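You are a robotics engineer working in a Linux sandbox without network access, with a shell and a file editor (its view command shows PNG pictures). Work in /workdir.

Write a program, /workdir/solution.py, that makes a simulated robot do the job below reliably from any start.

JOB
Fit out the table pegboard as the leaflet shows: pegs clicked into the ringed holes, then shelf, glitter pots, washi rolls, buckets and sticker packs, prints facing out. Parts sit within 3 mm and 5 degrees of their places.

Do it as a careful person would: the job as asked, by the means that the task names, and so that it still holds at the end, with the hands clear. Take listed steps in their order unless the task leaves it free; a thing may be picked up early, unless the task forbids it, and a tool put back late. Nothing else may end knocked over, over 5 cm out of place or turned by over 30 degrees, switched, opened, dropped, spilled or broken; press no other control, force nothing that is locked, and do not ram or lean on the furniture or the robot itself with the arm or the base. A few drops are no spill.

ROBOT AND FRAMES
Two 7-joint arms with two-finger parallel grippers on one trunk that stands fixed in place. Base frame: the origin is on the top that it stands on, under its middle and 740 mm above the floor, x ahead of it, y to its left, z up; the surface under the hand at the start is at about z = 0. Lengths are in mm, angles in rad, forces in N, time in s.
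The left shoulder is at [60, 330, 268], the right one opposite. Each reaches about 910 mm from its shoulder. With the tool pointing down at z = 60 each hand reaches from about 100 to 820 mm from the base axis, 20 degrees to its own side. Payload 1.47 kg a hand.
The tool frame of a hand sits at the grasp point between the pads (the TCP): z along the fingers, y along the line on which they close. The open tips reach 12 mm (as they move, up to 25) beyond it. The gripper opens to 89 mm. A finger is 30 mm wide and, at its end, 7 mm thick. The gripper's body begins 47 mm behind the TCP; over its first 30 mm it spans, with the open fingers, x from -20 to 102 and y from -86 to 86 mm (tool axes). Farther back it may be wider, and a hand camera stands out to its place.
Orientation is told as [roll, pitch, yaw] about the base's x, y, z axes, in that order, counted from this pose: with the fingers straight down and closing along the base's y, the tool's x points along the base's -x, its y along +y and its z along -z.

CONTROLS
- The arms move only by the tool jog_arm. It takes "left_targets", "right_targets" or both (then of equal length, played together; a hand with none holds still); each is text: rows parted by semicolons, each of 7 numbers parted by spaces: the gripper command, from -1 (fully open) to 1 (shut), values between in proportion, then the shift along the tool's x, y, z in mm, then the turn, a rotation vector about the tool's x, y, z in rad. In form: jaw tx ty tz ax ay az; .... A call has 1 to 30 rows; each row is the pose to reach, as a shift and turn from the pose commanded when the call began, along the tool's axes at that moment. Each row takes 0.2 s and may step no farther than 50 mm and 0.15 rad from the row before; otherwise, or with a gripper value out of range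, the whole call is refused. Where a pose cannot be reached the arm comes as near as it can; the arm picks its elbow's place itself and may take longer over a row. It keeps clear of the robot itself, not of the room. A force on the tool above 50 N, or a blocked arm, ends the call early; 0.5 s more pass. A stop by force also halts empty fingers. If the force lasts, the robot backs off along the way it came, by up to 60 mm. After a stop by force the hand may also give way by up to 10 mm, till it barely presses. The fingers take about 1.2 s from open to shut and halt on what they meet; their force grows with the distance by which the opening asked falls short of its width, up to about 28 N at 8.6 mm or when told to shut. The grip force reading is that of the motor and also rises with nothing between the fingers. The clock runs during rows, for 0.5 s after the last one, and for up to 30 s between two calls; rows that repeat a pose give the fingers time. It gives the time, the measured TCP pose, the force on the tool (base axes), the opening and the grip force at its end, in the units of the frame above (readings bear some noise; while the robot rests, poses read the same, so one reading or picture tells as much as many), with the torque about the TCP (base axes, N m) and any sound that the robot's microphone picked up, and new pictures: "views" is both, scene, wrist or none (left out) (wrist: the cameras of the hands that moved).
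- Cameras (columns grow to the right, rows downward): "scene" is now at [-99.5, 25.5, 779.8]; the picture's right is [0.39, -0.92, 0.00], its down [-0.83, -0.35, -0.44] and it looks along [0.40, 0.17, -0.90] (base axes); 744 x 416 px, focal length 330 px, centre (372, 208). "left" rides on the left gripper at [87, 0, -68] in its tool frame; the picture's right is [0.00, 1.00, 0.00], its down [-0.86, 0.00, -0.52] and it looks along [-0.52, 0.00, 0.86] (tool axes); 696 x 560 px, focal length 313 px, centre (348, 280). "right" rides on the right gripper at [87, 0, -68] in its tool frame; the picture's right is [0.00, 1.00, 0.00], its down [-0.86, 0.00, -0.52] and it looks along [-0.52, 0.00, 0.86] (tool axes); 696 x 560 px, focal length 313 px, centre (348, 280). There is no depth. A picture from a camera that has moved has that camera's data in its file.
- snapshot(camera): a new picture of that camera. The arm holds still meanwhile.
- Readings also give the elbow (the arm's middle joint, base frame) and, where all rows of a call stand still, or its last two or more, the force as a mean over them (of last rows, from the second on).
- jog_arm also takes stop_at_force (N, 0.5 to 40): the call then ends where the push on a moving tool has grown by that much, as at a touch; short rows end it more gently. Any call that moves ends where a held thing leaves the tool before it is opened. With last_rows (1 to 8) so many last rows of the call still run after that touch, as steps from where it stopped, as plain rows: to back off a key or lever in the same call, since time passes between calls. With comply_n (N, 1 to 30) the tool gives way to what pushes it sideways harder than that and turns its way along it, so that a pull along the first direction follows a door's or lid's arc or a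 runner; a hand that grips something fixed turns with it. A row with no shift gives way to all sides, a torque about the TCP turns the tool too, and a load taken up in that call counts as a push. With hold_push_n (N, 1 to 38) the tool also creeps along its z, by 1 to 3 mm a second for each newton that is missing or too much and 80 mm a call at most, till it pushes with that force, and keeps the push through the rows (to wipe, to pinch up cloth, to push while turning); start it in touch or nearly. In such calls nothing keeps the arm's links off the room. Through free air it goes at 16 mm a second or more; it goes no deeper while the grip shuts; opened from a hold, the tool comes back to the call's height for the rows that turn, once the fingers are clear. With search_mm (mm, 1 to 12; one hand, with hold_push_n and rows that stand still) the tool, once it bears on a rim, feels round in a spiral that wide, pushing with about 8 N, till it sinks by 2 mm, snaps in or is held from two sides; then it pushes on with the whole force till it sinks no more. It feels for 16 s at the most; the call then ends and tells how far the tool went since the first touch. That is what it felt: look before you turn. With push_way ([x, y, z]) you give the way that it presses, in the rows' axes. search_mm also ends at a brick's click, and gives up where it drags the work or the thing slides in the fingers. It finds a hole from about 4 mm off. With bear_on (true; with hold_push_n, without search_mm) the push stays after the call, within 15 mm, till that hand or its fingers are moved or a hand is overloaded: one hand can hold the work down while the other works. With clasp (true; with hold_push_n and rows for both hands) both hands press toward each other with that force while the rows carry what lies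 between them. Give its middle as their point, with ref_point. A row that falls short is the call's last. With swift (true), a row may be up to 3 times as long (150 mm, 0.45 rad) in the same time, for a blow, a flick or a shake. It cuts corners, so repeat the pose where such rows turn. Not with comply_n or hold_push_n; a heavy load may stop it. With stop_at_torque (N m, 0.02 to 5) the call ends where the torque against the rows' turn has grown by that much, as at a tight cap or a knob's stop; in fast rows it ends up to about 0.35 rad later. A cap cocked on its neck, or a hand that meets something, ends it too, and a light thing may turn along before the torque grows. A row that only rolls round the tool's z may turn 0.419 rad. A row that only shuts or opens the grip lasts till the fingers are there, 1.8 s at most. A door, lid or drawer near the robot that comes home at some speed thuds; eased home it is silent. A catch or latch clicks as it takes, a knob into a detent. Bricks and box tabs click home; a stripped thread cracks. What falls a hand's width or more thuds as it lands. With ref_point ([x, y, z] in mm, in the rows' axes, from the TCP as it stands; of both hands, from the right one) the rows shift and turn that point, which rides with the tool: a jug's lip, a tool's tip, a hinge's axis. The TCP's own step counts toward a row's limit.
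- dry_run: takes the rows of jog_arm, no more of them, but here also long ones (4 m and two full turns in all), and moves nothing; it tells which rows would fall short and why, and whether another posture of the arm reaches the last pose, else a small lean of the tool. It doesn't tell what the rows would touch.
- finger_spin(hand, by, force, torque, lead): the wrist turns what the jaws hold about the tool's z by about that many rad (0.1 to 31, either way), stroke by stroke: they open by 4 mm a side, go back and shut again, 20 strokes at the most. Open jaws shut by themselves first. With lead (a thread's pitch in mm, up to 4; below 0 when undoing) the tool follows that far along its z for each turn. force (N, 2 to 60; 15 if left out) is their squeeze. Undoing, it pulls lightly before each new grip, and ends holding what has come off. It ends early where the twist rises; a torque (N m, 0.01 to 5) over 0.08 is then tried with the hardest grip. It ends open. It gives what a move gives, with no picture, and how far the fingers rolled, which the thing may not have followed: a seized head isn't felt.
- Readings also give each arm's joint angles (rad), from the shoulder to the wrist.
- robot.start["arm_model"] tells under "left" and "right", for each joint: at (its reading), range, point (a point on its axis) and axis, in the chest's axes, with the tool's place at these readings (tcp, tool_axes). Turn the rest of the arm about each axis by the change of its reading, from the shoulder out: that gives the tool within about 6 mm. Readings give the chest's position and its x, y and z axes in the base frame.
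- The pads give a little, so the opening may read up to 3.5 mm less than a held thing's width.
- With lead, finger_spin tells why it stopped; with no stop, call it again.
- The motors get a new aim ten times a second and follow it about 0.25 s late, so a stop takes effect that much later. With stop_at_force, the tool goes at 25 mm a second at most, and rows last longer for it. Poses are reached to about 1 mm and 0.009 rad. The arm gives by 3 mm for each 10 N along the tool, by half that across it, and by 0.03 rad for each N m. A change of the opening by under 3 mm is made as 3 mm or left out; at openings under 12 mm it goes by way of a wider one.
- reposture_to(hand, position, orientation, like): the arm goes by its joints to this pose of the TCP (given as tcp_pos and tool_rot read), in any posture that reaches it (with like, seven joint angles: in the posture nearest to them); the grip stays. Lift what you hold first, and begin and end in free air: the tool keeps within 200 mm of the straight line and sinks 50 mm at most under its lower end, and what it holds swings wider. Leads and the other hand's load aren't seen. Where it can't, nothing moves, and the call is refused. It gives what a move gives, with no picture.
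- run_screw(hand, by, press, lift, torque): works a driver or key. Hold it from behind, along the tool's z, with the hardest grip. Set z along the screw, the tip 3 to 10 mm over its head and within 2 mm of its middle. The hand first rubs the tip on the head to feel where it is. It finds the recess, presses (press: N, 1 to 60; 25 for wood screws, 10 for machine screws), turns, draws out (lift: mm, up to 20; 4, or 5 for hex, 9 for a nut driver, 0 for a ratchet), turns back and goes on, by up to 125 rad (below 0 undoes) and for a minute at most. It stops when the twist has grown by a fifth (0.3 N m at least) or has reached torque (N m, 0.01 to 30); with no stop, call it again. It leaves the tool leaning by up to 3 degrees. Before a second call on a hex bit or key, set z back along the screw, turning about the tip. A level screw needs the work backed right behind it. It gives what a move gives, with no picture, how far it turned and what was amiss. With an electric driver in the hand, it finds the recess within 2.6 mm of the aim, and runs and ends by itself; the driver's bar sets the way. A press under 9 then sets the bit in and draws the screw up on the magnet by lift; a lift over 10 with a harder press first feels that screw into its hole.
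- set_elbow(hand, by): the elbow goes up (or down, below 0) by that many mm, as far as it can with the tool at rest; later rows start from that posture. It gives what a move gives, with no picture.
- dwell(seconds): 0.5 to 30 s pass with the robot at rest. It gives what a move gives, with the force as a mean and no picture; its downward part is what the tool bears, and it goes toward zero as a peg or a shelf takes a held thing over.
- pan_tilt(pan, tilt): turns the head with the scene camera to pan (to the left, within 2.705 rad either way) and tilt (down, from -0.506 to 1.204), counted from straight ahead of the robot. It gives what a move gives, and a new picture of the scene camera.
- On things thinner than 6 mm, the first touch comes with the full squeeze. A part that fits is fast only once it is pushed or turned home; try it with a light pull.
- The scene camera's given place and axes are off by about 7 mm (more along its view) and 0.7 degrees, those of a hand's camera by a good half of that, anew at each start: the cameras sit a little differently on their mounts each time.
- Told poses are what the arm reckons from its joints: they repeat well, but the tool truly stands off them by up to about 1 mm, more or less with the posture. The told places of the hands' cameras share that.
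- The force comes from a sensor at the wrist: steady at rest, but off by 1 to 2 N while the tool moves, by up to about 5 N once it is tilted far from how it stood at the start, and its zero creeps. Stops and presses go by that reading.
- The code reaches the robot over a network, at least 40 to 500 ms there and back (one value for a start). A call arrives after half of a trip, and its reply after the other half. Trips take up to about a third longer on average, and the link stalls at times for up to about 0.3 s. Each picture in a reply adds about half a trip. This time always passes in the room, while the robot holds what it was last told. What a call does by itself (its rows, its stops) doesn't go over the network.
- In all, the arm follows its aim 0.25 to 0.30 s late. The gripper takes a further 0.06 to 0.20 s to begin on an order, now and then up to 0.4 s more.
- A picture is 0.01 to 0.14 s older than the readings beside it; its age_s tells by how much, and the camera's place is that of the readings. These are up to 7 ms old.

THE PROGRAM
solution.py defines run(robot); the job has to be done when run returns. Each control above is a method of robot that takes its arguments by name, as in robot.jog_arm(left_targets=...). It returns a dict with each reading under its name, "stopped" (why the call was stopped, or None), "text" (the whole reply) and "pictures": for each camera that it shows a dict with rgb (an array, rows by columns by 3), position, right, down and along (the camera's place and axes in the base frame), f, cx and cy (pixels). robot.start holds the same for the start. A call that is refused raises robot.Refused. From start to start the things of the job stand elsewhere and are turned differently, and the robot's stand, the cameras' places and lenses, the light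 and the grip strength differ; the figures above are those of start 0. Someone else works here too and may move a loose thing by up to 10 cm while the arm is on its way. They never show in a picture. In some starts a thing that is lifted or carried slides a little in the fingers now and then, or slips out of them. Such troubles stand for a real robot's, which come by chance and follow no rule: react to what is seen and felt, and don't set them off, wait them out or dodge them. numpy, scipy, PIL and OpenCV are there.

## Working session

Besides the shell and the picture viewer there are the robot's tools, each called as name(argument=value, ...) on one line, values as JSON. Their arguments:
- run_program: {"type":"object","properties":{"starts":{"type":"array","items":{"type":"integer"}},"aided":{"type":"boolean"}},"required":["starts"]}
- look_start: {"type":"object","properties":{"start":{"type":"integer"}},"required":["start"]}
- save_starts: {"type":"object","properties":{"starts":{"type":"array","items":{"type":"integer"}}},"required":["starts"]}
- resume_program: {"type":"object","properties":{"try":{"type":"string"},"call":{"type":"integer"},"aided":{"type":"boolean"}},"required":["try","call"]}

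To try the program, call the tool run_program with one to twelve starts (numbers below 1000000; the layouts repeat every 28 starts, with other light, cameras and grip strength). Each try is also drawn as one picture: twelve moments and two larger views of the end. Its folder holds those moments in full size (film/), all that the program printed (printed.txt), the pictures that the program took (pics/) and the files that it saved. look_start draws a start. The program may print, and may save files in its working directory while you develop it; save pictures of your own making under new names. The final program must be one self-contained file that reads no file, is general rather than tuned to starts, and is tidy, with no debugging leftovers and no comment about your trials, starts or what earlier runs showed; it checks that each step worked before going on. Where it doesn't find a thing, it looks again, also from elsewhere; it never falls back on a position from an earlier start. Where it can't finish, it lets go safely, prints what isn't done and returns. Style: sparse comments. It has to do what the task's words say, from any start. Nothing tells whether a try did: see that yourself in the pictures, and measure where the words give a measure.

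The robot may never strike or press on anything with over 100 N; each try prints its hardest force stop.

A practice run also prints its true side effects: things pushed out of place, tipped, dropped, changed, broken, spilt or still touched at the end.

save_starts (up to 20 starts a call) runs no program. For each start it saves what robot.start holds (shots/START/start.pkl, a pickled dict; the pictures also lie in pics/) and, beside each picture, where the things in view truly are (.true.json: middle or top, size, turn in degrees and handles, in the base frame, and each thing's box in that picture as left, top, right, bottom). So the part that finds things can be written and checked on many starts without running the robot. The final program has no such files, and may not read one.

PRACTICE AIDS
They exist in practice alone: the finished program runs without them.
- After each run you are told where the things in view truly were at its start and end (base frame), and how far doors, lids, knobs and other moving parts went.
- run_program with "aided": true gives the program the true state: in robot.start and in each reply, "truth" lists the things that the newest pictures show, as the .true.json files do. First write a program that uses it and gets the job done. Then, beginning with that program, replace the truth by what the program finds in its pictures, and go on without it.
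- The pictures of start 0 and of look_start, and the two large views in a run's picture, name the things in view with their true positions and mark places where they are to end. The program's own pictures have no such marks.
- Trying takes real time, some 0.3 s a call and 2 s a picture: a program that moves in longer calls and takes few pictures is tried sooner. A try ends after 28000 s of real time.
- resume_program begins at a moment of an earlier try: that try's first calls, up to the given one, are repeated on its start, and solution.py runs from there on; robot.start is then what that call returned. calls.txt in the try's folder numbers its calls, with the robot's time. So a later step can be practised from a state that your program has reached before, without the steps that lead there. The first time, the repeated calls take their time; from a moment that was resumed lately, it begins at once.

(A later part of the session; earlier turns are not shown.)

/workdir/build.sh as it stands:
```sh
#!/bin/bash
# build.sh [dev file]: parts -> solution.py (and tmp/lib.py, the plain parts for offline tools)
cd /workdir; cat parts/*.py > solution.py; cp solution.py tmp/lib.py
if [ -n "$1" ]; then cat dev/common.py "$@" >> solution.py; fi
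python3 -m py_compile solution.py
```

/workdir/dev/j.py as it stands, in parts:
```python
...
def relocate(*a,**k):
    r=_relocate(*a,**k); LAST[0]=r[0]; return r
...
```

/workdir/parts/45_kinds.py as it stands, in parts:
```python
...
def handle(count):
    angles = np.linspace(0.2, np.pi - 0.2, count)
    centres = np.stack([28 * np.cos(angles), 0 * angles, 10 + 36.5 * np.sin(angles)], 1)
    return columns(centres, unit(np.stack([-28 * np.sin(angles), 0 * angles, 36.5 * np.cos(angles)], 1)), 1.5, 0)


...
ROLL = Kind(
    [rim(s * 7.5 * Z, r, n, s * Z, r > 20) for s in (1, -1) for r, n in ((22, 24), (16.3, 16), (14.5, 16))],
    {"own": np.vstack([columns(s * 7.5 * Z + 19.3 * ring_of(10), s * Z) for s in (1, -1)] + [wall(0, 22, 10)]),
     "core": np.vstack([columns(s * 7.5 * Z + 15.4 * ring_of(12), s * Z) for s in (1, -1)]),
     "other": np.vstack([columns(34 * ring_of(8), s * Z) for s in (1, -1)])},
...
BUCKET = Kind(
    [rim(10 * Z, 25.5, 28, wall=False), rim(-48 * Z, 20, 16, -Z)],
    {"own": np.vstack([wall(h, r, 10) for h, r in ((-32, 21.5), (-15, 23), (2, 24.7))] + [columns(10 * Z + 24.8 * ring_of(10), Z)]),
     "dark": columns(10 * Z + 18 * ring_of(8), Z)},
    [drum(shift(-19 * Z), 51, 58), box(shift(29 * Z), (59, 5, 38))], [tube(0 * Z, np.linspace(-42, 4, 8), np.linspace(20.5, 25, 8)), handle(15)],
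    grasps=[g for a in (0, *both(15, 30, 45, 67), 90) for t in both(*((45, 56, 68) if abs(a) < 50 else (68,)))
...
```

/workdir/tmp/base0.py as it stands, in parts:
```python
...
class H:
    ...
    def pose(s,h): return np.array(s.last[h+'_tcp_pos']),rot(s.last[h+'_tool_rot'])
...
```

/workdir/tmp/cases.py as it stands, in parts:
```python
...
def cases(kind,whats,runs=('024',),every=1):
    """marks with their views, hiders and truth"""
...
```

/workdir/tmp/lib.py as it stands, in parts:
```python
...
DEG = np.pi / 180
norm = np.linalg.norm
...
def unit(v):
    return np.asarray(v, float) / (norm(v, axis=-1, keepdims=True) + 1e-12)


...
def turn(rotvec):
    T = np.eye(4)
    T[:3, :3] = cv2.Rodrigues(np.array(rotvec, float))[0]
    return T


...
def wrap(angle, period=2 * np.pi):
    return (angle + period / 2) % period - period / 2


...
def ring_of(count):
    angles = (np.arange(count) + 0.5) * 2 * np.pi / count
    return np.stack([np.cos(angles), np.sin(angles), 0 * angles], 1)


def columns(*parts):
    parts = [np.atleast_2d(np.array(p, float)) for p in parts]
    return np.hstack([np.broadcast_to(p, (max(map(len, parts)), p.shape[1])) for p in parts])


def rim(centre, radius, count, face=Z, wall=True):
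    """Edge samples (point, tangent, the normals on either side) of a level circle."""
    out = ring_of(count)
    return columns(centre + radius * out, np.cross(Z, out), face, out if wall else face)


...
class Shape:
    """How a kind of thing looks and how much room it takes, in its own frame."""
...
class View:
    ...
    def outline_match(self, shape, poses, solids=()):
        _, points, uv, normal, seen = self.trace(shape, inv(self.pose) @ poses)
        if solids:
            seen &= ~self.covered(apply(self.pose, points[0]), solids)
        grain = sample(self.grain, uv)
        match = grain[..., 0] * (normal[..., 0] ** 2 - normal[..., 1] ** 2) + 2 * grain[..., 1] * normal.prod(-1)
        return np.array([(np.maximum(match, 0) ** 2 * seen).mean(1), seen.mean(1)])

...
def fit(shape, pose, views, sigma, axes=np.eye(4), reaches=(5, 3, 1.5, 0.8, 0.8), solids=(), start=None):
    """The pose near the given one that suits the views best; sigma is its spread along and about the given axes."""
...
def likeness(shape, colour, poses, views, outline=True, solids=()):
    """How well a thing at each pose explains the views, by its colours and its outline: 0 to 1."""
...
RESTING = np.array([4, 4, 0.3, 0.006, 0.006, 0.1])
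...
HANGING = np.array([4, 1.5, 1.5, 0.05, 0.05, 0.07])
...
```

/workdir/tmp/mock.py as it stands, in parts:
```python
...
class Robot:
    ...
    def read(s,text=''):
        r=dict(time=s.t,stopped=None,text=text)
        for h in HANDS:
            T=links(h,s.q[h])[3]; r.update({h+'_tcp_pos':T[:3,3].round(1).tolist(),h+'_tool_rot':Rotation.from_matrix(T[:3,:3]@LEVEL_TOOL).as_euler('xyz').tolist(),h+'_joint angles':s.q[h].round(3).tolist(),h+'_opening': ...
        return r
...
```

View /workdir/tmp/m0.png

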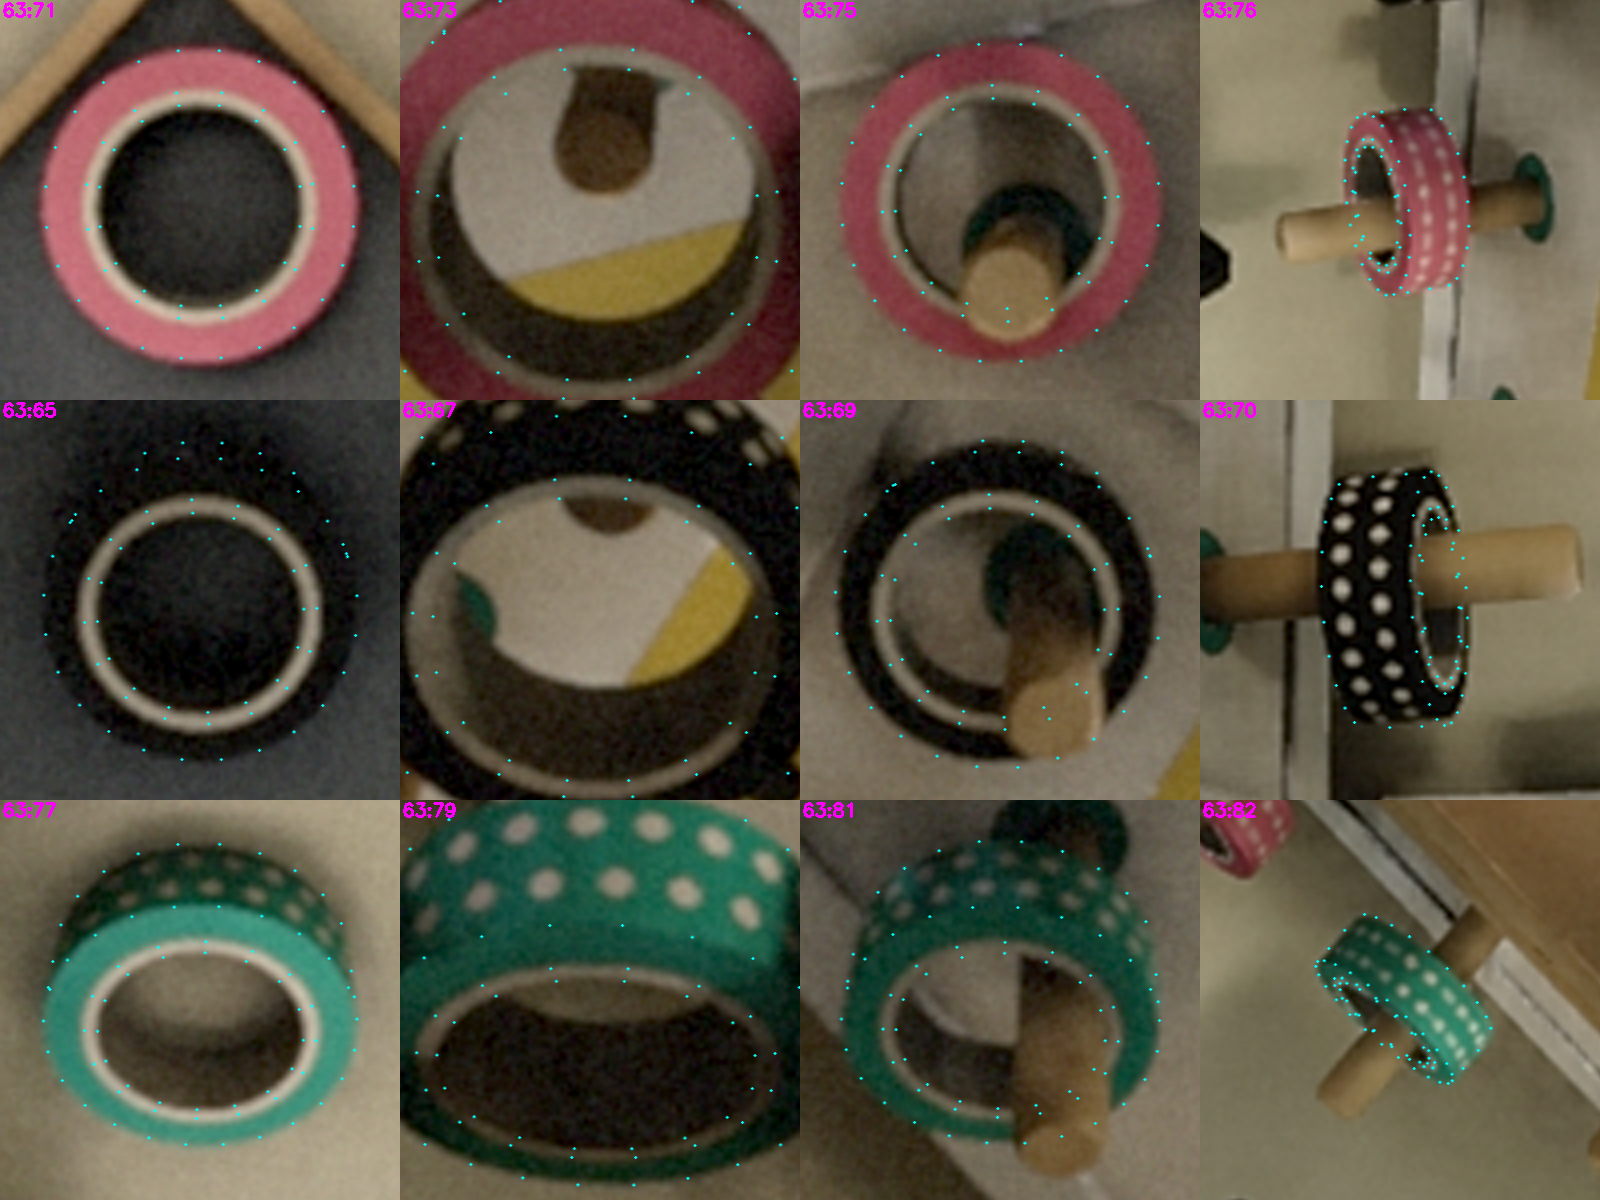

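```bash
cd /workdir && python3 - <<'E'
s=open('parts/45_kinds.py').read()
s=s.replace('''    angles = np.linspace(0.2, np.pi - 0.2, count)
    centres = np.stack([28 * np.cos(angles), 0 * angles, 10 + 36.5 * np.sin(angles)], 1)
    return columns(centres, unit(np.stack([-28 * np.sin(angles), 0 * angles, 36.5 * np.cos(angles)], 1)), 1.5, 0)''','''    angles = np.linspace(0.1, np.pi - 0.1, count)
    centres = np.stack([27.5 * np.cos(angles), 0 * angles, 4.7 + 41 * np.sin(angles)], 1)
    return columns(centres, unit(np.stack([-27.5 * np.sin(angles), 0 * angles, 41 * np.cos(angles)], 1)), 1.1, 0)''')
s=s.replace("(16.3, 16)","(16.8, 16)").replace("15.4 * ring_of(12)","15.7 * ring_of(12)")
s=s.replace("[rim(10 * Z, 25.5, 28, wall=False), rim(-48 * Z, 20, 16, -Z)]","[rim(10 * Z, 25.9, 28, wall=False), rim(-48 * Z, 21.4, 16, -Z)]")
s=s.replace("((-32, 21.5), (-15, 23), (2, 24.7))] + [columns(10 * Z + 24.8 * ring_of(10), Z)]","((-34, 22.5), (-21, 23.5), (5, 25.5))] + [columns(10 * Z + 25.4 * ring_of(10), Z)]")
s=s.replace("np.linspace(-42, 4, 8), np.linspace(20.5, 25, 8)), handle(15)]","np.linspace(-42, 2, 8), np.linspace(21.9, 25.3, 8)), handle(19)]")
open('parts/45_kinds.py','w').write(s)
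E
./build.sh dev/j.py; cat > tmp/hd4.py <<'E'
from cases import *
SLIDING=np.array([4, 0.5, 4, 0.012, 0.12, 0.012])
HANDLE=Shape([np.zeros((0,12))],{},tubes=[handle(41)])
def swivel(pose,views,solids,span):
    angles=np.arange(-span,span+.1,1.)*DEG
    poses=pose@np.array([turn(Z*a) for a in angles])
    sc=[v.outline_match(HANDLE,poses,solids) for v in views]
    right,seen=sum(sc); best=poses[np.argmax(right/(seen+.04))]
    return best,[poses[np.argmax(r/(s+.04))] for r,s in sc],(right/(seen+.04)).max()
def ye(T,c): return wrap(np.arctan2(T[1,0],T[0,0])/DEG-c['truth']['yaw'],180)
for c in cases(BUCKET,sys.argv[1].split(',')):
    if norm(c['pose'][:3,3]-c['truth']['centre'])>8 or c['truth']['tilt']>8: continue
    w=c['what']; sig,ax={'check':(HANGING,c['board']),'confirm':(RESTING*.6,np.eye(4)),'measure':(SLIDING,c.get('tool'))}[w]
    L,T=relocate(BUCKET,c['colour'],c['prior'],c['vs'],sig,ax,c['hiders'])
    B,each,q=swivel(T,c['vs'],c['hiders'],30)
    F=fit(BUCKET,B,c['vs'],(1,1,1,.01,.01,.04),B,(1.2,.8,.8),c['hiders'])
    L2=likeness(BUCKET,c['colour'],F[None],c['vs'],True,c['hiders'])[0]
    print(c['run'][9:],c['i'],w[:4],f"old {ye(c['pose'],c):5.1f} reloc {ye(T,c):5.1f} scan {ye(B,c):5.1f} each",np.round([ye(e,c) for e in each]),f"fit {ye(F,c):5.1f} q{q:.2f} L {L:.2f} {L2:.2f} pos",(F[:3,3]-c['truth']['centre']).round(1),flush=True)
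E
export OMP_NUM_THREADS=1; timeout 500 python3 tmp/hd4.py check > tmp/a.txt & timeout 500 python3 tmp/hd4.py confirm,measure > tmp/b.txt; wait; cat tmp/a.txt tmp/b.txt
```

```text
56 97 chec old   1.5 reloc   1.1 scan   0.1 each [0. 0.] fit   1.1 q0.60 L 0.71 0.72 pos [-0.9  0.2  0.5]
56 99 chec old  -0.3 reloc   0.3 scan   0.3 each [0. 1.] fit   0.4 q0.59 L 0.69 0.69 pos [-0.7  0.6  0.5]
56 105 chec old  17.2 reloc  14.8 scan   4.8 each [13.  5.] fit   4.6 q0.37 L 0.53 0.59 pos [-1.9 -2.1  1.2]
56 107 chec old  13.8 reloc  17.2 scan  -0.8 each [12. -2.] fit  -1.6 q0.54 L 0.65 0.68 pos [ 1.  -0.9  0.9]
56 111 chec old  14.9 reloc  12.9 scan   0.9 each [8. 1.] fit   0.6 q0.53 L 0.68 0.74 pos [-0.7 -0.4  1.4]
56 113 chec old  10.3 reloc   4.2 scan   2.2 each [9. 2.] fit   2.2 q0.51 L 0.73 0.75 pos [-0.3 -0.   1. ]
56 117 chec old  14.5 reloc  10.7 scan   1.7 each [4. 2.] fit   0.9 q0.57 L 0.69 0.75 pos [-0.1 -0.   1.1]
56 119 chec old  11.3 reloc  11.8 scan   0.8 each [7. 1.] fit   0.8 q0.57 L 0.70 0.76 pos [-0.3 -0.3  1. ]
56 123 chec old  15.3 reloc  15.1 scan   0.1 each [-2.  1.] fit   0.1 q0.54 L 0.68 0.72 pos [-1.4 -1.   0.7]
56 125 chec old  12.7 reloc   4.8 scan   3.8 each [9. 4.] fit   3.3 q0.55 L 0.71 0.71 pos [-1.8 -0.4 -0.3]
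56 129 chec old  12.7 reloc  10.8 scan  -0.2 each [ 7. -0.] fit  -0.6 q0.54 L 0.67 0.72 pos [-1.3 -0.2  1.2]
56 145 chec old  -0.7 reloc   0.7 scan  -0.3 each [-1.  1.] fit   0.4 q0.62 L 0.74 0.74 pos [-0.5  0.3  0.5]
56 145 chec old  12.2 reloc  11.7 scan   0.7 each [2. 6.] fit   0.8 q0.57 L 0.67 0.70 pos [ 0.2 -0.3  0.2]
60 104 chec old   0.6 reloc  -2.0 scan  -2.0 each [-2. -1.] fit  -1.2 q0.56 L 0.73 0.73 pos [0.9 0.1 0.5]
60 106 chec old   1.3 reloc  -0.7 scan  -0.7 each [-2. -1.] fit  -0.7 q0.59 L 0.75 0.75 pos [0.9 0.4 0.6]
60 110 chec old   1.5 reloc  -0.8 scan  -0.8 each [-2.  0.] fit  -1.0 q0.57 L 0.76 0.76 pos [0.8 0.6 0.1]
60 112 chec old   1.2 reloc  -0.5 scan  -0.5 each [-1.  1.] fit  -0.6 q0.59 L 0.77 0.77 pos [0.7 0.5 0.1]
60 116 chec old   2.0 reloc   1.0 scan  -0.0 each [-0. -0.] fit   0.5 q0.55 L 0.74 0.74 pos [ 1.4 -0.3  0.3]
60 122 chec old   1.0 reloc   0.7 scan   0.7 each [1. 1.] fit   0.7 q0.63 L 0.74 0.74 pos [0.5 0.7 0.3]
60 144 chec old   0.9 reloc  -0.3 scan  -0.3 each [-6.  1.] fit  -0.4 q0.59 L 0.71 0.71 pos [0.4 0.5 0.9]
60 144 chec old  -2.4 reloc  -0.2 scan  -0.2 each [-5.  3.] fit  -0.0 q0.50 L 0.69 0.69 pos [0.2 1.  0.2]
60 148 chec old  -1.3 reloc   0.1 scan   0.1 each [-3.  1.] fit   0.5 q0.57 L 0.57 0.57 pos [0.1 1.4 0.2]
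63 87 chec old  -0.7 reloc   0.2 scan   0.2 each [ 0. -1.] fit   0.1 q0.69 L 0.73 0.72 pos [ 0.6 -0.6  0.5]
63 93 chec old  -0.7 reloc   1.1 scan   1.1 each [1. 0.] fit   1.1 q0.62 L 0.73 0.73 pos [ 0.6 -1.4  0.3]
63 115 chec old   0.8 reloc  -0.5 scan  -0.5 each [ 1. -0.] fit  -0.9 q0.52 L 0.67 0.67 pos [ 1.2 -0.7  0.5]
63 115 chec old  -0.6 reloc   0.4 scan   1.4 each [-1.  2.] fit   1.1 q0.46 L 0.65 0.66 pos [ 1.5 -1.6  0.7]
68 149 chec old   6.2 reloc   1.5 scan   0.5 each [ 2. -0.] fit   1.3 q0.71 L 0.72 0.72 pos [ 1.1 -1.5  0.1]
68 151 chec old   7.0 reloc   0.9 scan   1.9 each [2. 1.] fit   1.1 q0.49 L 0.69 0.69 pos [ 1.2 -1.   0.2]
68 155 chec old  12.8 reloc  11.3 scan  -0.7 each [-1. -4.] fit  -0.4 q0.52 L 0.64 0.69 pos [ 1.3 -0.7  0.5]
68 157 chec old   9.0 reloc   4.3 scan   2.3 each [2. 0.] fit   1.6 q0.51 L 0.66 0.68 pos [ 1.3 -0.4  0.5]
68 161 chec old   7.7 reloc   2.1 scan   1.1 each [ 2. -2.] fit   0.4 q0.49 L 0.67 0.68 pos [ 1.  -0.9  0.7]
68 167 chec old  -3.1 reloc   2.3 scan   1.3 each [2. 1.] fit   2.1 q0.62 L 0.72 0.72 pos [0.9 0.3 0.3]
68 169 chec old  -0.6 reloc   0.7 scan   0.7 each [1. 1.] fit   1.1 q0.63 L 0.78 0.78 pos [ 1.  -0.3  0.7]
68 173 chec old   1.0 reloc   2.3 scan  -0.7 each [-3. -1.] fit  -1.5 q0.65 L 0.78 0.77 pos [ 0.6 -0.7  0.7]
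68 189 chec old   5.3 reloc   4.7 scan   1.7 each [ 6. -0.] fit   1.4 q0.58 L 0.72 0.73 pos [ 0.7 -1.1  1. ]
68 189 chec old   2.1 reloc   1.5 scan   2.5 each [1. 4.] fit   2.3 q0.58 L 0.71 0.71 pos [ 1.1 -1.   0.9]
68 268 chec old   0.4 reloc   1.8 scan   1.8 each [1. 2.] fit   0.9 q0.63 L 0.77 0.77 pos [ 1.1 -0.7  0.4]
68 272 chec old  -2.2 reloc   0.1 scan   2.1 each [1. 2.] fit   1.1 q0.67 L 0.73 0.73 pos [ 1.1 -1.3 -0. ]
69 81 chec old  -1.5 reloc   1.0 scan   1.0 each [1. 0.] fit   1.0 q0.60 L 0.66 0.66 pos [0.2 2.2 0.3]
69 83 chec old  -0.4 reloc  -0.0 scan   1.0 each [ 1. -1.] fit   0.2 q0.59 L 0.68 0.68 pos [0.2 2.2 0.4]
69 89 chec old   5.7 reloc   2.2 scan   0.2 each [ 1. -3.] fit  -0.2 q0.51 L 0.68 0.67 pos [0.8 0.5 0.9]
69 91 chec old   5.2 reloc   5.0 scan   3.0 each [3.] fit   2.7 q0.58 L 0.73 0.71 pos [ 0.1 -0.1  0.8]
69 94 chec old  -0.2 reloc   0.9 scan  -0.1 each [ 1. -1.] fit   0.5 q0.55 L 0.71 0.71 pos [-0.1  1.5  0.2]
69 96 chec old  -0.4 reloc  -0.1 scan   0.9 each [1. 1.] fit   0.1 q0.57 L 0.73 0.73 pos [-0.   1.4  0.3]
69 100 chec old  -0.5 reloc  -0.5 scan  -0.5 each [ 1. -1.] fit  -0.6 q0.54 L 0.73 0.73 pos [0.3 0.4 0.5]
69 122 chec old  -1.3 reloc   1.9 scan   1.9 each [1. 4.] fit   2.2 q0.57 L 0.71 0.71 pos [0.4 1.8 0.5]
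69 122 chec old   1.3 reloc  -0.3 scan   1.7 each [2. 4.] fit   1.1 q0.57 L 0.72 0.72 pos [0.6 1.2 0.6]
75 109 chec old  -0.2 reloc  -0.2 scan  -0.2 each [-0.  1.] fit  -0.1 q0.70 L 0.76 0.76 pos [ 1.3 -0.7  1.3]
75 111 chec old   2.9 reloc  -0.4 scan   0.6 each [1. 2.] fit  -0.1 q0.71 L 0.75 0.75 pos [ 1.5 -0.7  1.4]
75 115 chec old   1.4 reloc  -0.3 scan  -0.3 each [-0.  1.] fit  -0.4 q0.70 L 0.76 0.76 pos [ 1.5 -1.4  1.1]
75 117 chec old   0.8 reloc   0.2 scan   0.2 each [0. 1.] fit  -0.3 q0.68 L 0.75 0.75 pos [ 1.7 -1.   1.1]
75 123 chec old   5.5 reloc   0.0 scan   0.0 each [-1.  0.] fit  -0.4 q0.62 L 0.71 0.71 pos [ 1.4 -1.2  0.9]
75 141 chec old  -2.1 reloc  -0.2 scan   0.8 each [3. 1.] fit  -0.1 q0.58 L 0.70 0.70 pos [ 1.4 -1.1  1.2]
75 141 chec old   5.7 reloc   0.2 scan  -0.8 each [-2. -1.] fit  -0.4 q0.57 L 0.70 0.70 pos [ 1.3 -0.7  1.1]
56 93 conf old  -0.8 reloc   1.0 scan   2.0 each [4. 1.] fit   1.0 q0.61 L 0.76 0.77 pos [ 0.4 -0.5  0.6]
56 95 meas old  -0.1 reloc  -0.6 scan  -0.6 each [-1.  2.] fit  -1.4 q0.45 L 0.61 0.61 pos [-1.3  0.2  2.5]
56 101 conf old   4.5 reloc   1.5 scan  -0.5 each [-2.  1.] fit  -0.1 q0.67 L 0.79 0.80 pos [0.5 0.5 0.5]
56 103 meas old   5.0 reloc   4.8 scan   2.8 each [-2.  3.] fit   2.4 q0.53 L 0.58 0.59 pos [-2.   0.1 -0.3]
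56 109 meas old  14.5 reloc  14.5 scan  -0.5 each [  1. -11.] fit  -0.0 q0.36 L 0.41 0.44 pos [-1.5  0.1 -0.4]
56 115 meas old  15.3 reloc  15.4 scan  13.4 each [12. -7.] fit  13.6 q0.23 L 0.45 0.43 pos [ 2.  -0.8  0.5]
56 121 meas old  16.3 reloc  16.3 scan  -4.7 each [ 9. -8.] fit  -4.0 q0.34 L 0.44 0.47 pos [ 1.  -0.1  1.8]
56 127 meas old  14.6 reloc  14.4 scan  -0.6 each [ 5. -2.] fit  -0.6 q0.40 L 0.46 0.52 pos [-1.8  0.1  2. ]
60 97 conf old   0.5 reloc   0.0 scan   1.0 each [0. 2.] fit   0.5 q0.69 L 0.79 0.81 pos [0.7 1.2 0.5]
60 99 meas old   0.8 reloc   1.1 scan   1.1 each [1. 2.] fit   1.2 q0.67 L 0.70 0.70 pos [0.8 0.5 1.5]
60 101 conf old  -1.3 reloc   0.0 scan   3.0 each [3. 1.] fit   2.5 q0.59 L 0.56 0.57 pos [0.3 2.3 1.9]
60 103 meas old  -1.5 reloc  -1.5 scan   1.5 each [2.] fit   1.2 q0.30 L 0.46 0.46 pos [-5.5  2.6  1.7]
60 108 meas old   2.3 reloc   2.4 scan  -0.6 each [-3. -1.] fit  -1.2 q0.52 L 0.57 0.58 pos [0.6 1.1 0.8]
60 114 meas old   0.3 reloc   0.3 scan  -1.7 each [-5. -2.] fit  -0.4 q0.44 L 0.58 0.58 pos [0.3 1.2 0.7]
60 118 conf old   2.3 reloc  -1.2 scan  -0.2 each [-0. -0.] fit  -1.3 q0.62 L 0.78 0.78 pos [ 0.6  0.4 -0.2]
60 120 meas old   2.2 reloc   0.7 scan  -0.3 each [-0.  1.] fit  -0.2 q0.73 L 0.75 0.74 pos [ 0.1 -0.3  0.1]
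63 83 conf old   0.9 reloc   1.2 scan   1.2 each [1. 1.] fit   1.6 q0.57 L 0.76 0.77 pos [ 1.8 -0.9  0.2]
63 85 meas old   1.0 reloc   0.8 scan  -0.2 each [-0.  4.] fit  -0.8 q0.49 L 0.66 0.66 pos [ 0.9 -2.3  0.1]
63 89 conf old  -0.2 reloc  -0.4 scan  -0.4 each [-0. -0.] fit  -0.2 q0.70 L 0.77 0.79 pos [ 0.1 -0.5  0.6]
63 91 meas old   0.7 reloc  -0.4 scan  -0.4 each [-0.  3.] fit  -0.8 q0.61 L 0.69 0.70 pos [ 0.4 -1.   0.9]
68 143 conf old   2.8 reloc   2.0 scan   1.0 each [ 2. -1.] fit   1.8 q0.68 L 0.80 0.80 pos [ 1.8 -1.3 -0.2]
68 145 conf old   4.9 reloc   2.5 scan   2.5 each [ 2. -3.] fit   2.4 q0.67 L 0.80 0.79 pos [ 1.9 -1.6 -0.1]
68 147 meas old   3.6 reloc   3.9 scan   2.9 each [ 3. -0.] fit   3.1 q0.55 L 0.64 0.65 pos [ 1.3 -0.6  0.3]
68 153 meas old  14.5 reloc  15.1 scan  -9.8 each [-10.  -9.] fit  -9.2 q0.39 L 0.37 0.38 pos [-4.4  0.9  1.7]
68 159 meas old   9.6 reloc   9.4 scan  -2.6 each [7. 1.] fit  -3.3 q0.39 L 0.51 0.49 pos [ 2.3 -1.5  0.3]
68 163 conf old  -0.3 reloc  -1.1 scan   0.9 each [ 2. -0.] fit  -0.2 q0.71 L 0.77 0.76 pos [ 0.1 -0.3 -0.2]
68 165 meas old  -0.6 reloc  -0.9 scan   1.1 each [1. 1.] fit   0.4 q0.59 L 0.60 0.59 pos [ 0.9 -0.3  0.6]
68 171 meas old   0.1 reloc   0.5 scan   0.5 each [-0.  2.] fit   0.7 q0.68 L 0.75 0.72 pos [0.2 0.3 0.5]
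68 270 meas old   0.3 reloc   0.1 scan   0.1 each [-1.  1.] fit  -0.8 q0.70 L 0.66 0.65 pos [-0.2  0.4  0. ]
69 77 conf old   2.0 reloc  -1.3 scan  -0.3 each [ 1. -1.] fit  -0.7 q0.60 L 0.74 0.73 pos [0.5 0.4 0.1]
69 79 meas old   1.2 reloc   0.3 scan   0.3 each [0. 4.] fit   0.1 q0.60 L 0.68 0.68 pos [-0.9  0.6  1.1]
69 85 conf old   5.4 reloc   1.7 scan  -1.3 each [-1. -1.] fit  -0.4 q0.67 L 0.76 0.76 pos [0.4 0.2 0.1]
69 87 meas old   4.1 reloc   3.9 scan  -0.1 each [-0.  1.] fit   1.7 q0.52 L 0.65 0.66 pos [-0.6  0.5  0.9]
69 92 meas old   3.4 reloc   3.3 scan   1.3 each [1. 1.] fit   0.7 q0.54 L 0.65 0.68 pos [0.5 0.3 1.2]
69 98 meas old   0.1 reloc  -0.1 scan   0.9 each [ 1. -3.] fit   0.1 q0.60 L 0.68 0.67 pos [-1.5  0.3  2.7]
75 105 conf old  -1.1 reloc   0.5 scan   1.5 each [-0.  4.] fit   1.0 q0.65 L 0.77 0.78 pos [1.7 0.9 0.4]
75 107 meas old  -1.0 reloc  -0.1 scan  -0.1 each [-0. -1.] fit   0.1 q0.68 L 0.75 0.75 pos [ 0.2 -1.3  2.2]
75 113 meas old   0.5 reloc   0.5 scan  -0.5 each [-1. -1.] fit   0.0 q0.58 L 0.63 0.64 pos [ 0.5 -1.1  2.3]
75 119 conf old   4.3 reloc   0.7 scan   2.7 each [3. 8.] fit   0.9 q0.57 L 0.56 0.56 pos [ 1.8 -0.6  0.2]
75 121 meas old   4.8 reloc   4.6 scan  -1.4 each [21. -3.] fit  -0.9 q0.45 L 0.64 0.65 pos [ 0.6 -0.   0.7]
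```

```bash
cd /workdir && cat > tmp/ih2.py <<'E'
from cases import *
SLIDING=np.array([4, 0.5, 4, 0.012, 0.12, 0.012])
def bias(c):
    B=c['board'][:3,3]; fx=576 if B[0]>551 else 526
    return np.array([B[0]-fx,0,0])
def te(T,c):
    k=c['part'].kind; t=c['truth']
    tilt=np.arccos(np.clip(abs(T[2,2]),0,1))/DEG; tt=min(t['tilt'],180-t['tilt'])
    return f"{str((T[:3,3]-t['centre']-bias(c)).round(1)):17s}{tilt-tt:4.0f}"
for kind in [globals()[k] for k in sys.argv[1].split(',')]:
  for c in cases(kind,['measure'],sys.argv[2:]):
    if norm(c['pose'][:3,3]-c['truth']['centre'])>15: continue
    L0=likeness(kind,c['colour'],c['prior'][None],c['vs'],True,c['hiders'])[0]
    T1=fit(kind,c['prior'],c['vs'],(1,.7,1,.01,.015,.01),c['tool'],(2,1.2,.8,.8),c['hiders']); L1=likeness(kind,c['colour'],T1[None],c['vs'],True,c['hiders'])[0]
    L2,T2=relocate(kind,c['colour'],c['prior'],c['vs'],SLIDING,c['tool'],c['hiders'])
    print(c['run'][9:],f"{c['i']:3d}",c['name'][-6:],len(c['vs']),'prior',te(c['prior'],c),'tight',te(T1,c),'wide',te(T2,c),f'L {L0:.2f} {L1:.2f} {L2:.2f}',flush=True)
E
export OMP_NUM_THREADS=1; timeout 500 python3 tmp/ih2.py POT,BUCKET,SHELF 024 > tmp/a.txt & timeout 500 python3 tmp/ih2.py ROLL,PACK 024 > tmp/b.txt; wait; cat tmp/a.txt tmp/b.txt
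```

```text
56  47 ld pot 2 prior [ 3.2 -0.7 -0.7]   -0 tight [ 3.4 -0.8  0.1]   -0 wide [ 1.5 -0.4  1.2]    1 L 0.40 0.48 0.48
56  53 nk pot 2 prior [1.6 0.2 0.5]      -0 tight [1.6 0.3 0.1]      -0 wide [1.4 0.3 0.1]       0 L 0.74 0.74 0.74
56  59 ue pot 2 prior [ 3.8 -0.5 -1.4]   -0 tight [ 3.2 -0.1 -0.4]   -0 wide [ 3.  -0.1 -0.3]   -0 L 0.61 0.72 0.73
56  65 ue pot 2 prior [ 1.3 -0.6 -0.1]    1 tight [ 1.9 -0.6  0.6]    1 wide [ 0.4 -0.4 -2.3]    2 L 0.62 0.69 0.70
60  55 ld pot 2 prior [ 1.2  0.9 -1.3]    0 tight [ 1.9  1.  -0.3]    0 wide [0.9 1.  0.4]       3 L 0.50 0.64 0.70
60  61 nk pot 2 prior [0.9 0.7 0.5]      -1 tight [1.3 0.9 0.5]      -1 wide [ 2.6  1.3 -0.4]   -0 L 0.68 0.66 0.72
60  67 nk pot 2 prior [ 0.2 -0.1  0.3]   -0 tight [-0.1 -0.3  0.1]   -1 wide [-0.7 -0.6 -0.9]    2 L 0.64 0.61 0.66
60  73 ue pot 2 prior [-0.   0.5  0.8]    0 tight [-0.1  0.3  0.5]    0 wide [ 3.1  0.5 -0.3]    0 L 0.66 0.65 0.68
63  45 ld pot 2 prior [ 0.4 -0.3  0.1]    0 tight [ 0.9 -0.7  0.3]    0 wide [ 0.8 -0.6  0.4]    1 L 0.68 0.73 0.73
63  51 nk pot 2 prior [-0.3 -0.7 -0.2]    0 tight [ 0.4 -0.7 -0.8]    0 wide [ 0.5 -0.6 -0.6]    1 L 0.63 0.73 0.72
63  57 ue pot 2 prior [-0.4 -0.4 -0.5]    0 tight [ 0.4 -0.6 -1.6]    0 wide [-2.2 -0.9  0.9]   15 L 0.59 0.67 0.69
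63  59 ue pot 2 prior [-1.9 -1.4  0.1]  -15 tight [-2.  -1.7  0.2]  -15 wide [ 1.3 -0.6  1. ]   -3 L 0.63 0.64 0.70
63  61 ue pot 2 prior [ 1.9 -0.7  1.4]   -3 tight [ 1.7 -0.7  1.1]   -3 wide [ 1.6 -0.7  0.8]   -2 L 0.68 0.70 0.73
68  39 ld pot 2 prior [-0.3 -0.3  0.5]   -0 tight [ 0.8 -0.5  0.3]   -0 wide [ 0.9 -0.7  0.5]   -1 L 0.64 0.67 0.70
68  45 nk pot 2 prior [-0.3 -0.5  0.6]   -0 tight [ 0.5 -0.5  0.6]   -0 wide [ 0.4 -0.4  0.6]    0 L 0.66 0.75 0.74
68  53 ue pot 2 prior [-1.  -0.4  6. ]   -0 tight [-0.7 -0.5  6. ]   -0 wide [ 2.  -0.2 -0.9]   -1 L 0.41 0.41 0.73
68  59 ue pot 2 prior [ 1.3 -0.3 -0.4]   -1 tight [ 2.1 -0.2 -0.5]   -0 wide [ 1.  -0.4 -3.7]    6 L 0.62 0.66 0.68
75  50 ld pot 2 prior [-0.3 -0.3  0.2]    1 tight [ 0.4 -0.6  0.5]    1 wide [ 1.1 -0.9  1.9]    1 L 0.50 0.61 0.67
75  56 nk pot 2 prior [0.3 0.5 0.1]      -0 tight [0.9 0.5 0.1]      -0 wide [0.8 0.2 0.2]       1 L 0.64 0.64 0.69
75  62 ue pot 2 prior [ 0.3  0.2 -0.3]   -0 tight [ 1.   0.2 -1. ]   -1 wide [ 0.8  0.1 -1.1]   -0 L 0.68 0.74 0.75
56  95 bucket 2 prior [-0.9 -0.3 -0.3]   -1 tight [-0.3 -0.2 -0.7]   -1 wide [-0.1  0.3  2.5]   -0 L 0.45 0.52 0.61
56 103 bucket 2 prior [1.4 0.1 0. ]      -1 tight [ 1.4 -0.1 -0. ]   -1 wide [-1.   0.3 -0.2]    2 L 0.56 0.56 0.58
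56 109 bucket 2 prior [-0.4  0.   1.3]   -1 tight [-0.1 -0.4  0.3]   -1 wide [-0.5 -0.1 -0.3]    1 L 0.39 0.41 0.41
56 115 bucket 2 prior [-1.1  0.1  0.9]   -1 tight [-0.7 -0.   1.5]   -1 wide [ 3.6 -0.6  0.5]    2 L 0.42 0.44 0.45
56 121 bucket 2 prior [-1.6  0.3  0.7]   -2 tight [-1.8  0.2  0.8]   -2 wide [ 2.3 -0.3  1.8]    0 L 0.40 0.40 0.44
56 127 bucket 2 prior [0.5 0.1 0.9]      -0 tight [ 0.5 -0.2  1. ]   -0 wide [-0.2 -0.2  2.1]    0 L 0.47 0.47 0.46
60  99 bucket 2 prior [ 0.2 -0.7  0.1]   -1 tight [ 0.4 -0.3  0.3]   -1 wide [1.3 0.1 0.9]      -0 L 0.65 0.70 0.70
60 103 bucket 1 prior [-3.5  2.1  1.5]   -1 tight [-3.5  2.4  1.5]   -1 wide [-4.5  2.6  1.8]   -1 L 0.44 0.44 0.46
60 108 bucket 2 prior [0.2 1.1 0.5]      -2 tight [ 0.3  1.3 -0.1]   -2 wide [1.4 1.  0.7]      -2 L 0.54 0.54 0.57
60 114 bucket 2 prior [0.3 0.7 0.5]      -1 tight [0.9 0.5 0.6]      -1 wide [0.8 1.1 0.7]      -1 L 0.57 0.57 0.58
60 120 bucket 2 prior [-0.1 -0.4 -0.3]    0 tight [ 0.4 -0.4 -0.1]    0 wide [ 0.8 -0.2  0. ]    1 L 0.70 0.73 0.75
63  85 bucket 2 prior [ 0.8 -1.5  0.9]    0 tight [ 1.  -1.4  0.7]    0 wide [ 1.3 -2.2  0.2]    2 L 0.63 0.65 0.66
63  91 bucket 2 prior [ 0.  -0.2  0.3]   -1 tight [-0.  -0.4  1.5]   -1 wide [ 0.7 -0.8  0.9]   -0 L 0.64 0.69 0.69
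68 147 bucket 2 prior [-2.3 -1.5  0. ]    0 tight [-2.5 -1.   0.8]    1 wide [ 0.8 -0.2  0.2]    2 L 0.36 0.36 0.64
68 153 bucket 2 prior [-3.5  0.7  0.7]    2 tight [-3.1  0.6  1.7]    2 wide [-4.8  0.9  1.3]    4 L 0.32 0.31 0.37
68 159 bucket 2 prior [-0.2 -0.8  0.6]    2 tight [ 0.5 -1.5  0.7]    2 wide [ 2.  -1.4  0.2]    2 L 0.40 0.47 0.51
68 165 bucket 2 prior [-1.7 -1.2  1.3]   -1 tight [-0.7 -1.   0.9]    0 wide [ 0.6 -0.7  0.4]   -0 L 0.32 0.52 0.60
68 171 bucket 2 prior [ 0.1  0.5 -0.8]   -1 tight [-0.4  0.3  0.1]   -0 wide [-0.2  0.4  0.5]   -0 L 0.63 0.71 0.75
68 270 bucket 2 prior [-1.2  0.6 -1. ]    1 tight [ 0.   0.3 -0.2]    2 wide [-0.6  0.4  0.1]    1 L 0.46 0.66 0.66
69  79 bucket 2 prior [-0.2  0.9  0.1]   -1 tight [0.4 0.8 1.1]      -1 wide [0.4 0.7 1.2]       0 L 0.53 0.57 0.68
69  87 bucket 2 prior [-0.9 -0.1  0.3]    0 tight [-0.6 -0.3  1.1]    0 wide [0.9 0.3 1.1]       1 L 0.41 0.47 0.65
69  92 bucket 2 prior [ 1.8  0.6 -0.3]    2 tight [ 2.2  0.4 -0. ]    2 wide [2.2 0.4 1.6]       0 L 0.63 0.60 0.65
69  98 bucket 2 prior [-0.3  0.2  2. ]   -0 tight [0.2 0.3 2.7]       0 wide [0.3 0.3 2.8]       0 L 0.53 0.68 0.68
75 107 bucket 2 prior [-0.7 -1.3 -1.4]   -1 tight [-0.6 -0.8 -1.8]   -0 wide [-0.1 -1.3  2.2]    0 L 0.60 0.59 0.75
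75 113 bucket 2 prior [ 0.2 -1.  -0.3]    1 tight [-0.  -0.8  0.7]    0 wide [ 0.2 -1.   2.3]    0 L 0.53 0.61 0.63
75 121 bucket 2 prior [-1.5 -0.   0.7]    0 tight [-1.  -0.6  0.6]    0 wide [-0.3 -0.   0.7]    2 L 0.61 0.64 0.64
56  39 shelf 2 prior [ 2.3  2.1 -0.2]   -0 tight [ 1.9  0.5 -0.5]   -0 wide [ 2.   0.5 -0.5]   -0 L 0.48 0.58 0.58
56  41 shelf 2 prior [ 1.6  0.5 -0.1]    0 tight [ 0.5 -0.2 -0.2]    0 wide [ 0.5 -0.2 -0.1]    0 L 0.72 0.77 0.77
60  47 shelf 2 prior [ 0.6 -0.4  0.7]    0 tight [1.3 0.2 0.3]       0 wide [1.3 0.3 0.3]       0 L 0.78 0.81 0.81
60  49 shelf 2 prior [ 0.2 -1.1 -0.3]   -1 tight [ 0.8  0.9 -0.4]   -1 wide [ 1.   1.  -0.5]   -1 L 0.69 0.79 0.80
63  37 shelf 2 prior [0.5 1.1 1.2]       0 tight [1.  0.  0.4]       0 wide [ 1.1 -0.   0.3]    0 L 0.57 0.82 0.82
63  39 shelf 2 prior [ 1.1 -0.1  0.2]    0 tight [ 0.6  0.1 -0.6]    0 wide [ 0.6  0.1 -0.4]    0 L 0.75 0.79 0.79
68  31 shelf 2 prior [ 0.8 -0.4  0.1]   -1 tight [ 0.9 -0.6  0.1]   -0 wide [ 0.9 -0.6  0.1]   -0 L 0.82 0.83 0.83
68  33 shelf 2 prior [-0.3  0.8  0.1]   -1 tight [ 0.4 -0.7 -0.2]   -0 wide [ 0.4 -0.8 -0.1]   -0 L 0.61 0.67 0.67
75  33 shelf 2 prior [1.6 0.3 1.1]      -1 tight [ 0.5  0.3 -0.5]   -0 wide [ 0.3  0.2 -0.6]   -1 L 0.62 0.80 0.81
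75  36 shelf 2 prior [ 0.2 -0.5  0.8]   -1 tight [ 0.2 -0.8 -0.6]   -0 wide [ 2.6 -1.7  0.1]   -0 L 0.41 0.56 0.71
75  38 shelf 2 prior [ 2.6  0.8 -0.7]   -1 tight [ 1.7 -0.8 -0.5]   -0 wide [ 0.9 -0.7 -0.3]   -1 L 0.59 0.62 0.67
75  44 shelf 2 prior [ 2.5 -0.1 -0.1]   -1 tight [ 2.4 -1.   0.7]   -1 wide [ 2.5 -1.   0.4]   -1 L 0.73 0.74 0.73
56  71 k roll 2 prior [ 1.8  0.6 -0.3]   -0 tight [ 1.8  1.  -0.3]   -0 wide [ 1.2 -0.8  0.3]   -1 L 0.53 0.50 0.74
56  77 k roll 2 prior [ 1.7 -0.1 -0.7]   -0 tight [ 1.2 -1.3 -0.2]   -0 wide [ 1.1 -1.3 -0.2]   -0 L 0.56 0.75 0.74
56  83 k roll 2 prior [ 1.3  1.6 -0.6]   -0 tight [ 1.   1.  -0.8]   -0 wide [ 0.8  0.5 -0.6]   -0 L 0.69 0.72 0.71
56  89 l roll 2 prior [1.8 0.4 0.2]      -0 tight [ 1.  -0.3 -0.3]   -0 wide [ 0.9 -0.2 -0.1]   -0 L 0.56 0.68 0.68
60  81 k roll 2 prior [-0.5 -0.4  0.3]   -0 tight [-0.2  0.2  0.7]   -0 wide [-0.1  0.3  0.6]   -0 L 0.64 0.70 0.69
60  87 k roll 2 prior [ 0.9 -0.1  2.7]    1 tight [ 0.6 -0.2  2.3]    1 wide [0.9 0.5 0.4]       1 L 0.49 0.53 0.78
60  93 l roll 2 prior [ 1.6 -1.4 -0.4]   -0 tight [ 1.9 -0.2 -0.6]   -0 wide [1.3 0.5 0. ]      -0 L 0.46 0.63 0.64
63  67 k roll 2 prior [ 1.4  1.1 -0.2]   -0 tight [ 2.5  0.2 -0.2]   -0 wide [ 2.9 -0.  -0.1]   -0 L 0.66 0.66 0.65
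63  73 k roll 2 prior [2.  0.4 1.6]      -0 tight [1.6 0.8 1.2]      -0 wide [ 2.2  0.5 -0.3]   -0 L 0.44 0.49 0.70
63  79 l roll 2 prior [-0.   0.5  0.5]   -0 tight [ 0.3 -0.2  0.3]   -0 wide [ 1.  -1.3 -0.2]   -0 L 0.55 0.59 0.59
68 127 k roll 2 prior [ 0.6  0.7 -0.2]   -0 tight [ 0.9 -0.7 -0.4]   -0 wide [ 0.9 -0.9 -0.5]   -0 L 0.54 0.59 0.59
68 133 k roll 2 prior [ 0.9 -0.1  0.8]   -0 tight [ 0.9 -0.5  0.7]   -0 wide [ 1.5 -1.7  0.9]   -0 L 0.51 0.53 0.71
68 139 l roll 2 prior [ 0.3 -1.9 -0.4]   -0 tight [ 0.5 -1.3 -0.1]   -0 wide [ 0.7 -0.6  0. ]   -0 L 0.72 0.74 0.75
69  61 k roll 2 prior [ 1.2  0.4 -1. ]   -0 tight [ 0.8  0.4 -0.8]   -0 wide [ 0.3  0.9 -0.3]   -0 L 0.59 0.60 0.61
69  67 k roll 2 prior [1.6 1.  0.6]      -0 tight [0.5 1.5 0.2]      -0 wide [0.5 1.6 0.3]      -0 L 0.49 0.75 0.75
69  73 l roll 2 prior [ 1.  -1.8  0.7]    1 tight [ 0.3 -1.7  0.5]    1 wide [0.4 0.7 0. ]       1 L 0.48 0.57 0.77
75  68 k roll 2 prior [ 0.3 -0.5  0.5]   -0 tight [ 1.1 -1.1  0.1]   -1 wide [ 1.2 -1.1 -0.2]   -1 L 0.36 0.38 0.38
75  70 k roll 2 prior [-10.1   1.8   4.6]   1 tight [-10.2   1.7   5. ]   1 wide [-1.6 -0.1  1.6]   -8 L 0.27 0.27 0.51
75  72 k roll 2 prior [-2.5 -0.   2.3]   10 tight [-2.3 -0.2  2.1]   10 wide [-3.2 -0.7  1.3]   10 L 0.48 0.50 0.56
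75  74 k roll 2 prior [ 1.3 -1.  -0. ]    1 tight [ 1.3 -1.  -0.2]    0 wide [0.3 0.5 1.4]      -1 L 0.37 0.37 0.41
75  80 k roll 2 prior [0.  0.4 0.4]      -0 tight [0.8 0.6 0.4]      -0 wide [0.6 1.1 0.4]      -2 L 0.31 0.34 0.38
75  86 k roll 2 prior [ 0.3 -1.  -0.2]   -1 tight [ 0.4 -1.  -0. ]   -1 wide [-2.4  1.6  1.6]   -1 L 0.30 0.30 0.33
75  92 k roll 2 prior [ 0.6 -0.4 -0.2]   -1 tight [ 1.  -0.8  0.1]   -1 wide [ 1.  -0.7 -0. ]   -1 L 0.40 0.43 0.43
75 101 l roll 2 prior [-0.7  1.1  1.4]   -0 tight [ 0.6 -0.4  0.5]   -0 wide [ 0.9 -0.9  0.4]   -0 L 0.51 0.58 0.59
56 133 r pack 2 prior [ 2.1 -1.8 -0.9]   -0 tight [ 1.2 -0.2 -0.1]   -0 wide [ 1.4 -0.1 -0.1]   -0 L 0.78 0.88 0.88
56 139 t pack 2 prior [ 1.9 -0.4  1.1]    0 tight [ 1.  -0.6  1.8]    0 wide [ 1.6 -0.6 -0.5]    0 L 0.68 0.73 0.76
60 126 r pack 2 prior [-0.6  0.4  2.2]   -0 tight [0.1 0.6 1. ]      -0 wide [0.1 0.7 0.9]      -0 L 0.83 0.84 0.84
60 132 r pack 2 prior [0.5 2.3 0.3]      -0 tight [1.  2.5 0.6]      -0 wide [1.  0.4 0.7]       0 L 0.79 0.80 0.85
60 138 t pack 2 prior [0.4 0.2 0.1]      -0 tight [ 0.7  0.3 -0.1]   -1 wide [ 0.7  0.3 -0.2]   -1 L 0.74 0.75 0.75
63  97 r pack 2 prior [-1.2 -0.4  5.7]    0 tight [-0.8 -0.1  6.2]    1 wide [ 0.9 -0.4  0.8]    0 L 0.65 0.67 0.85
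63 103 t pack 2 prior [-0.8 -1.4 -0.5]    0 tight [-0.6 -0.2 -0.3]    0 wide [-0.8 -0.  -0.2]    0 L 0.64 0.70 0.70
63 109 t pack 2 prior [ 0.8  1.  -0.1]    0 tight [1.1 0.  0. ]      -0 wide [ 1.7 -0.3 -0.1]   -1 L 0.69 0.74 0.78
68 177 r pack 2 prior [-1.  -0.2  4.1]   -0 tight [-0.4 -0.3  4.3]   -0 wide [ 0.5 -0.3  0.1]   -0 L 0.78 0.75 0.83
68 183 t pack 2 prior [-0.2 -0.9  0.7]   -1 tight [ 0.9 -1.5  0.1]   -0 wide [ 0.8 -1.5  0.1]   -0 L 0.72 0.79 0.79
69 104 r pack 2 prior [ 1.1  0.6 -0.2]   -0 tight [1.  0.5 1. ]      -0 wide [1.  0.5 1.1]      -0 L 0.86 0.88 0.88
69 110 r pack 2 prior [ 2.6  3.2 -0.7]   -0 tight [ 2.9  1.6 -0.2]    0 wide [2.7 1.3 0. ]      -0 L 0.77 0.87 0.88
69 116 t pack 2 prior [ 1.1 -0.3  0.8]   -0 tight [1.3 0.7 0.8]      -0 wide [1.3 1.4 0.8]      -1 L 0.71 0.79 0.81
75 127 r pack 2 prior [-0.2 -2.4  1.3]   -0 tight [ 0.4 -1.6  0.7]   -0 wide [ 0.4 -1.6  0.6]   -0 L 0.79 0.85 0.85
75 135 t pack 2 prior [ 0.4 -1.8  1.1]    0 tight [ 0.3 -1.3  0.5]    0 wide [ 0.3 -1.3  0.4]    0 L 0.77 0.78 0.78
```

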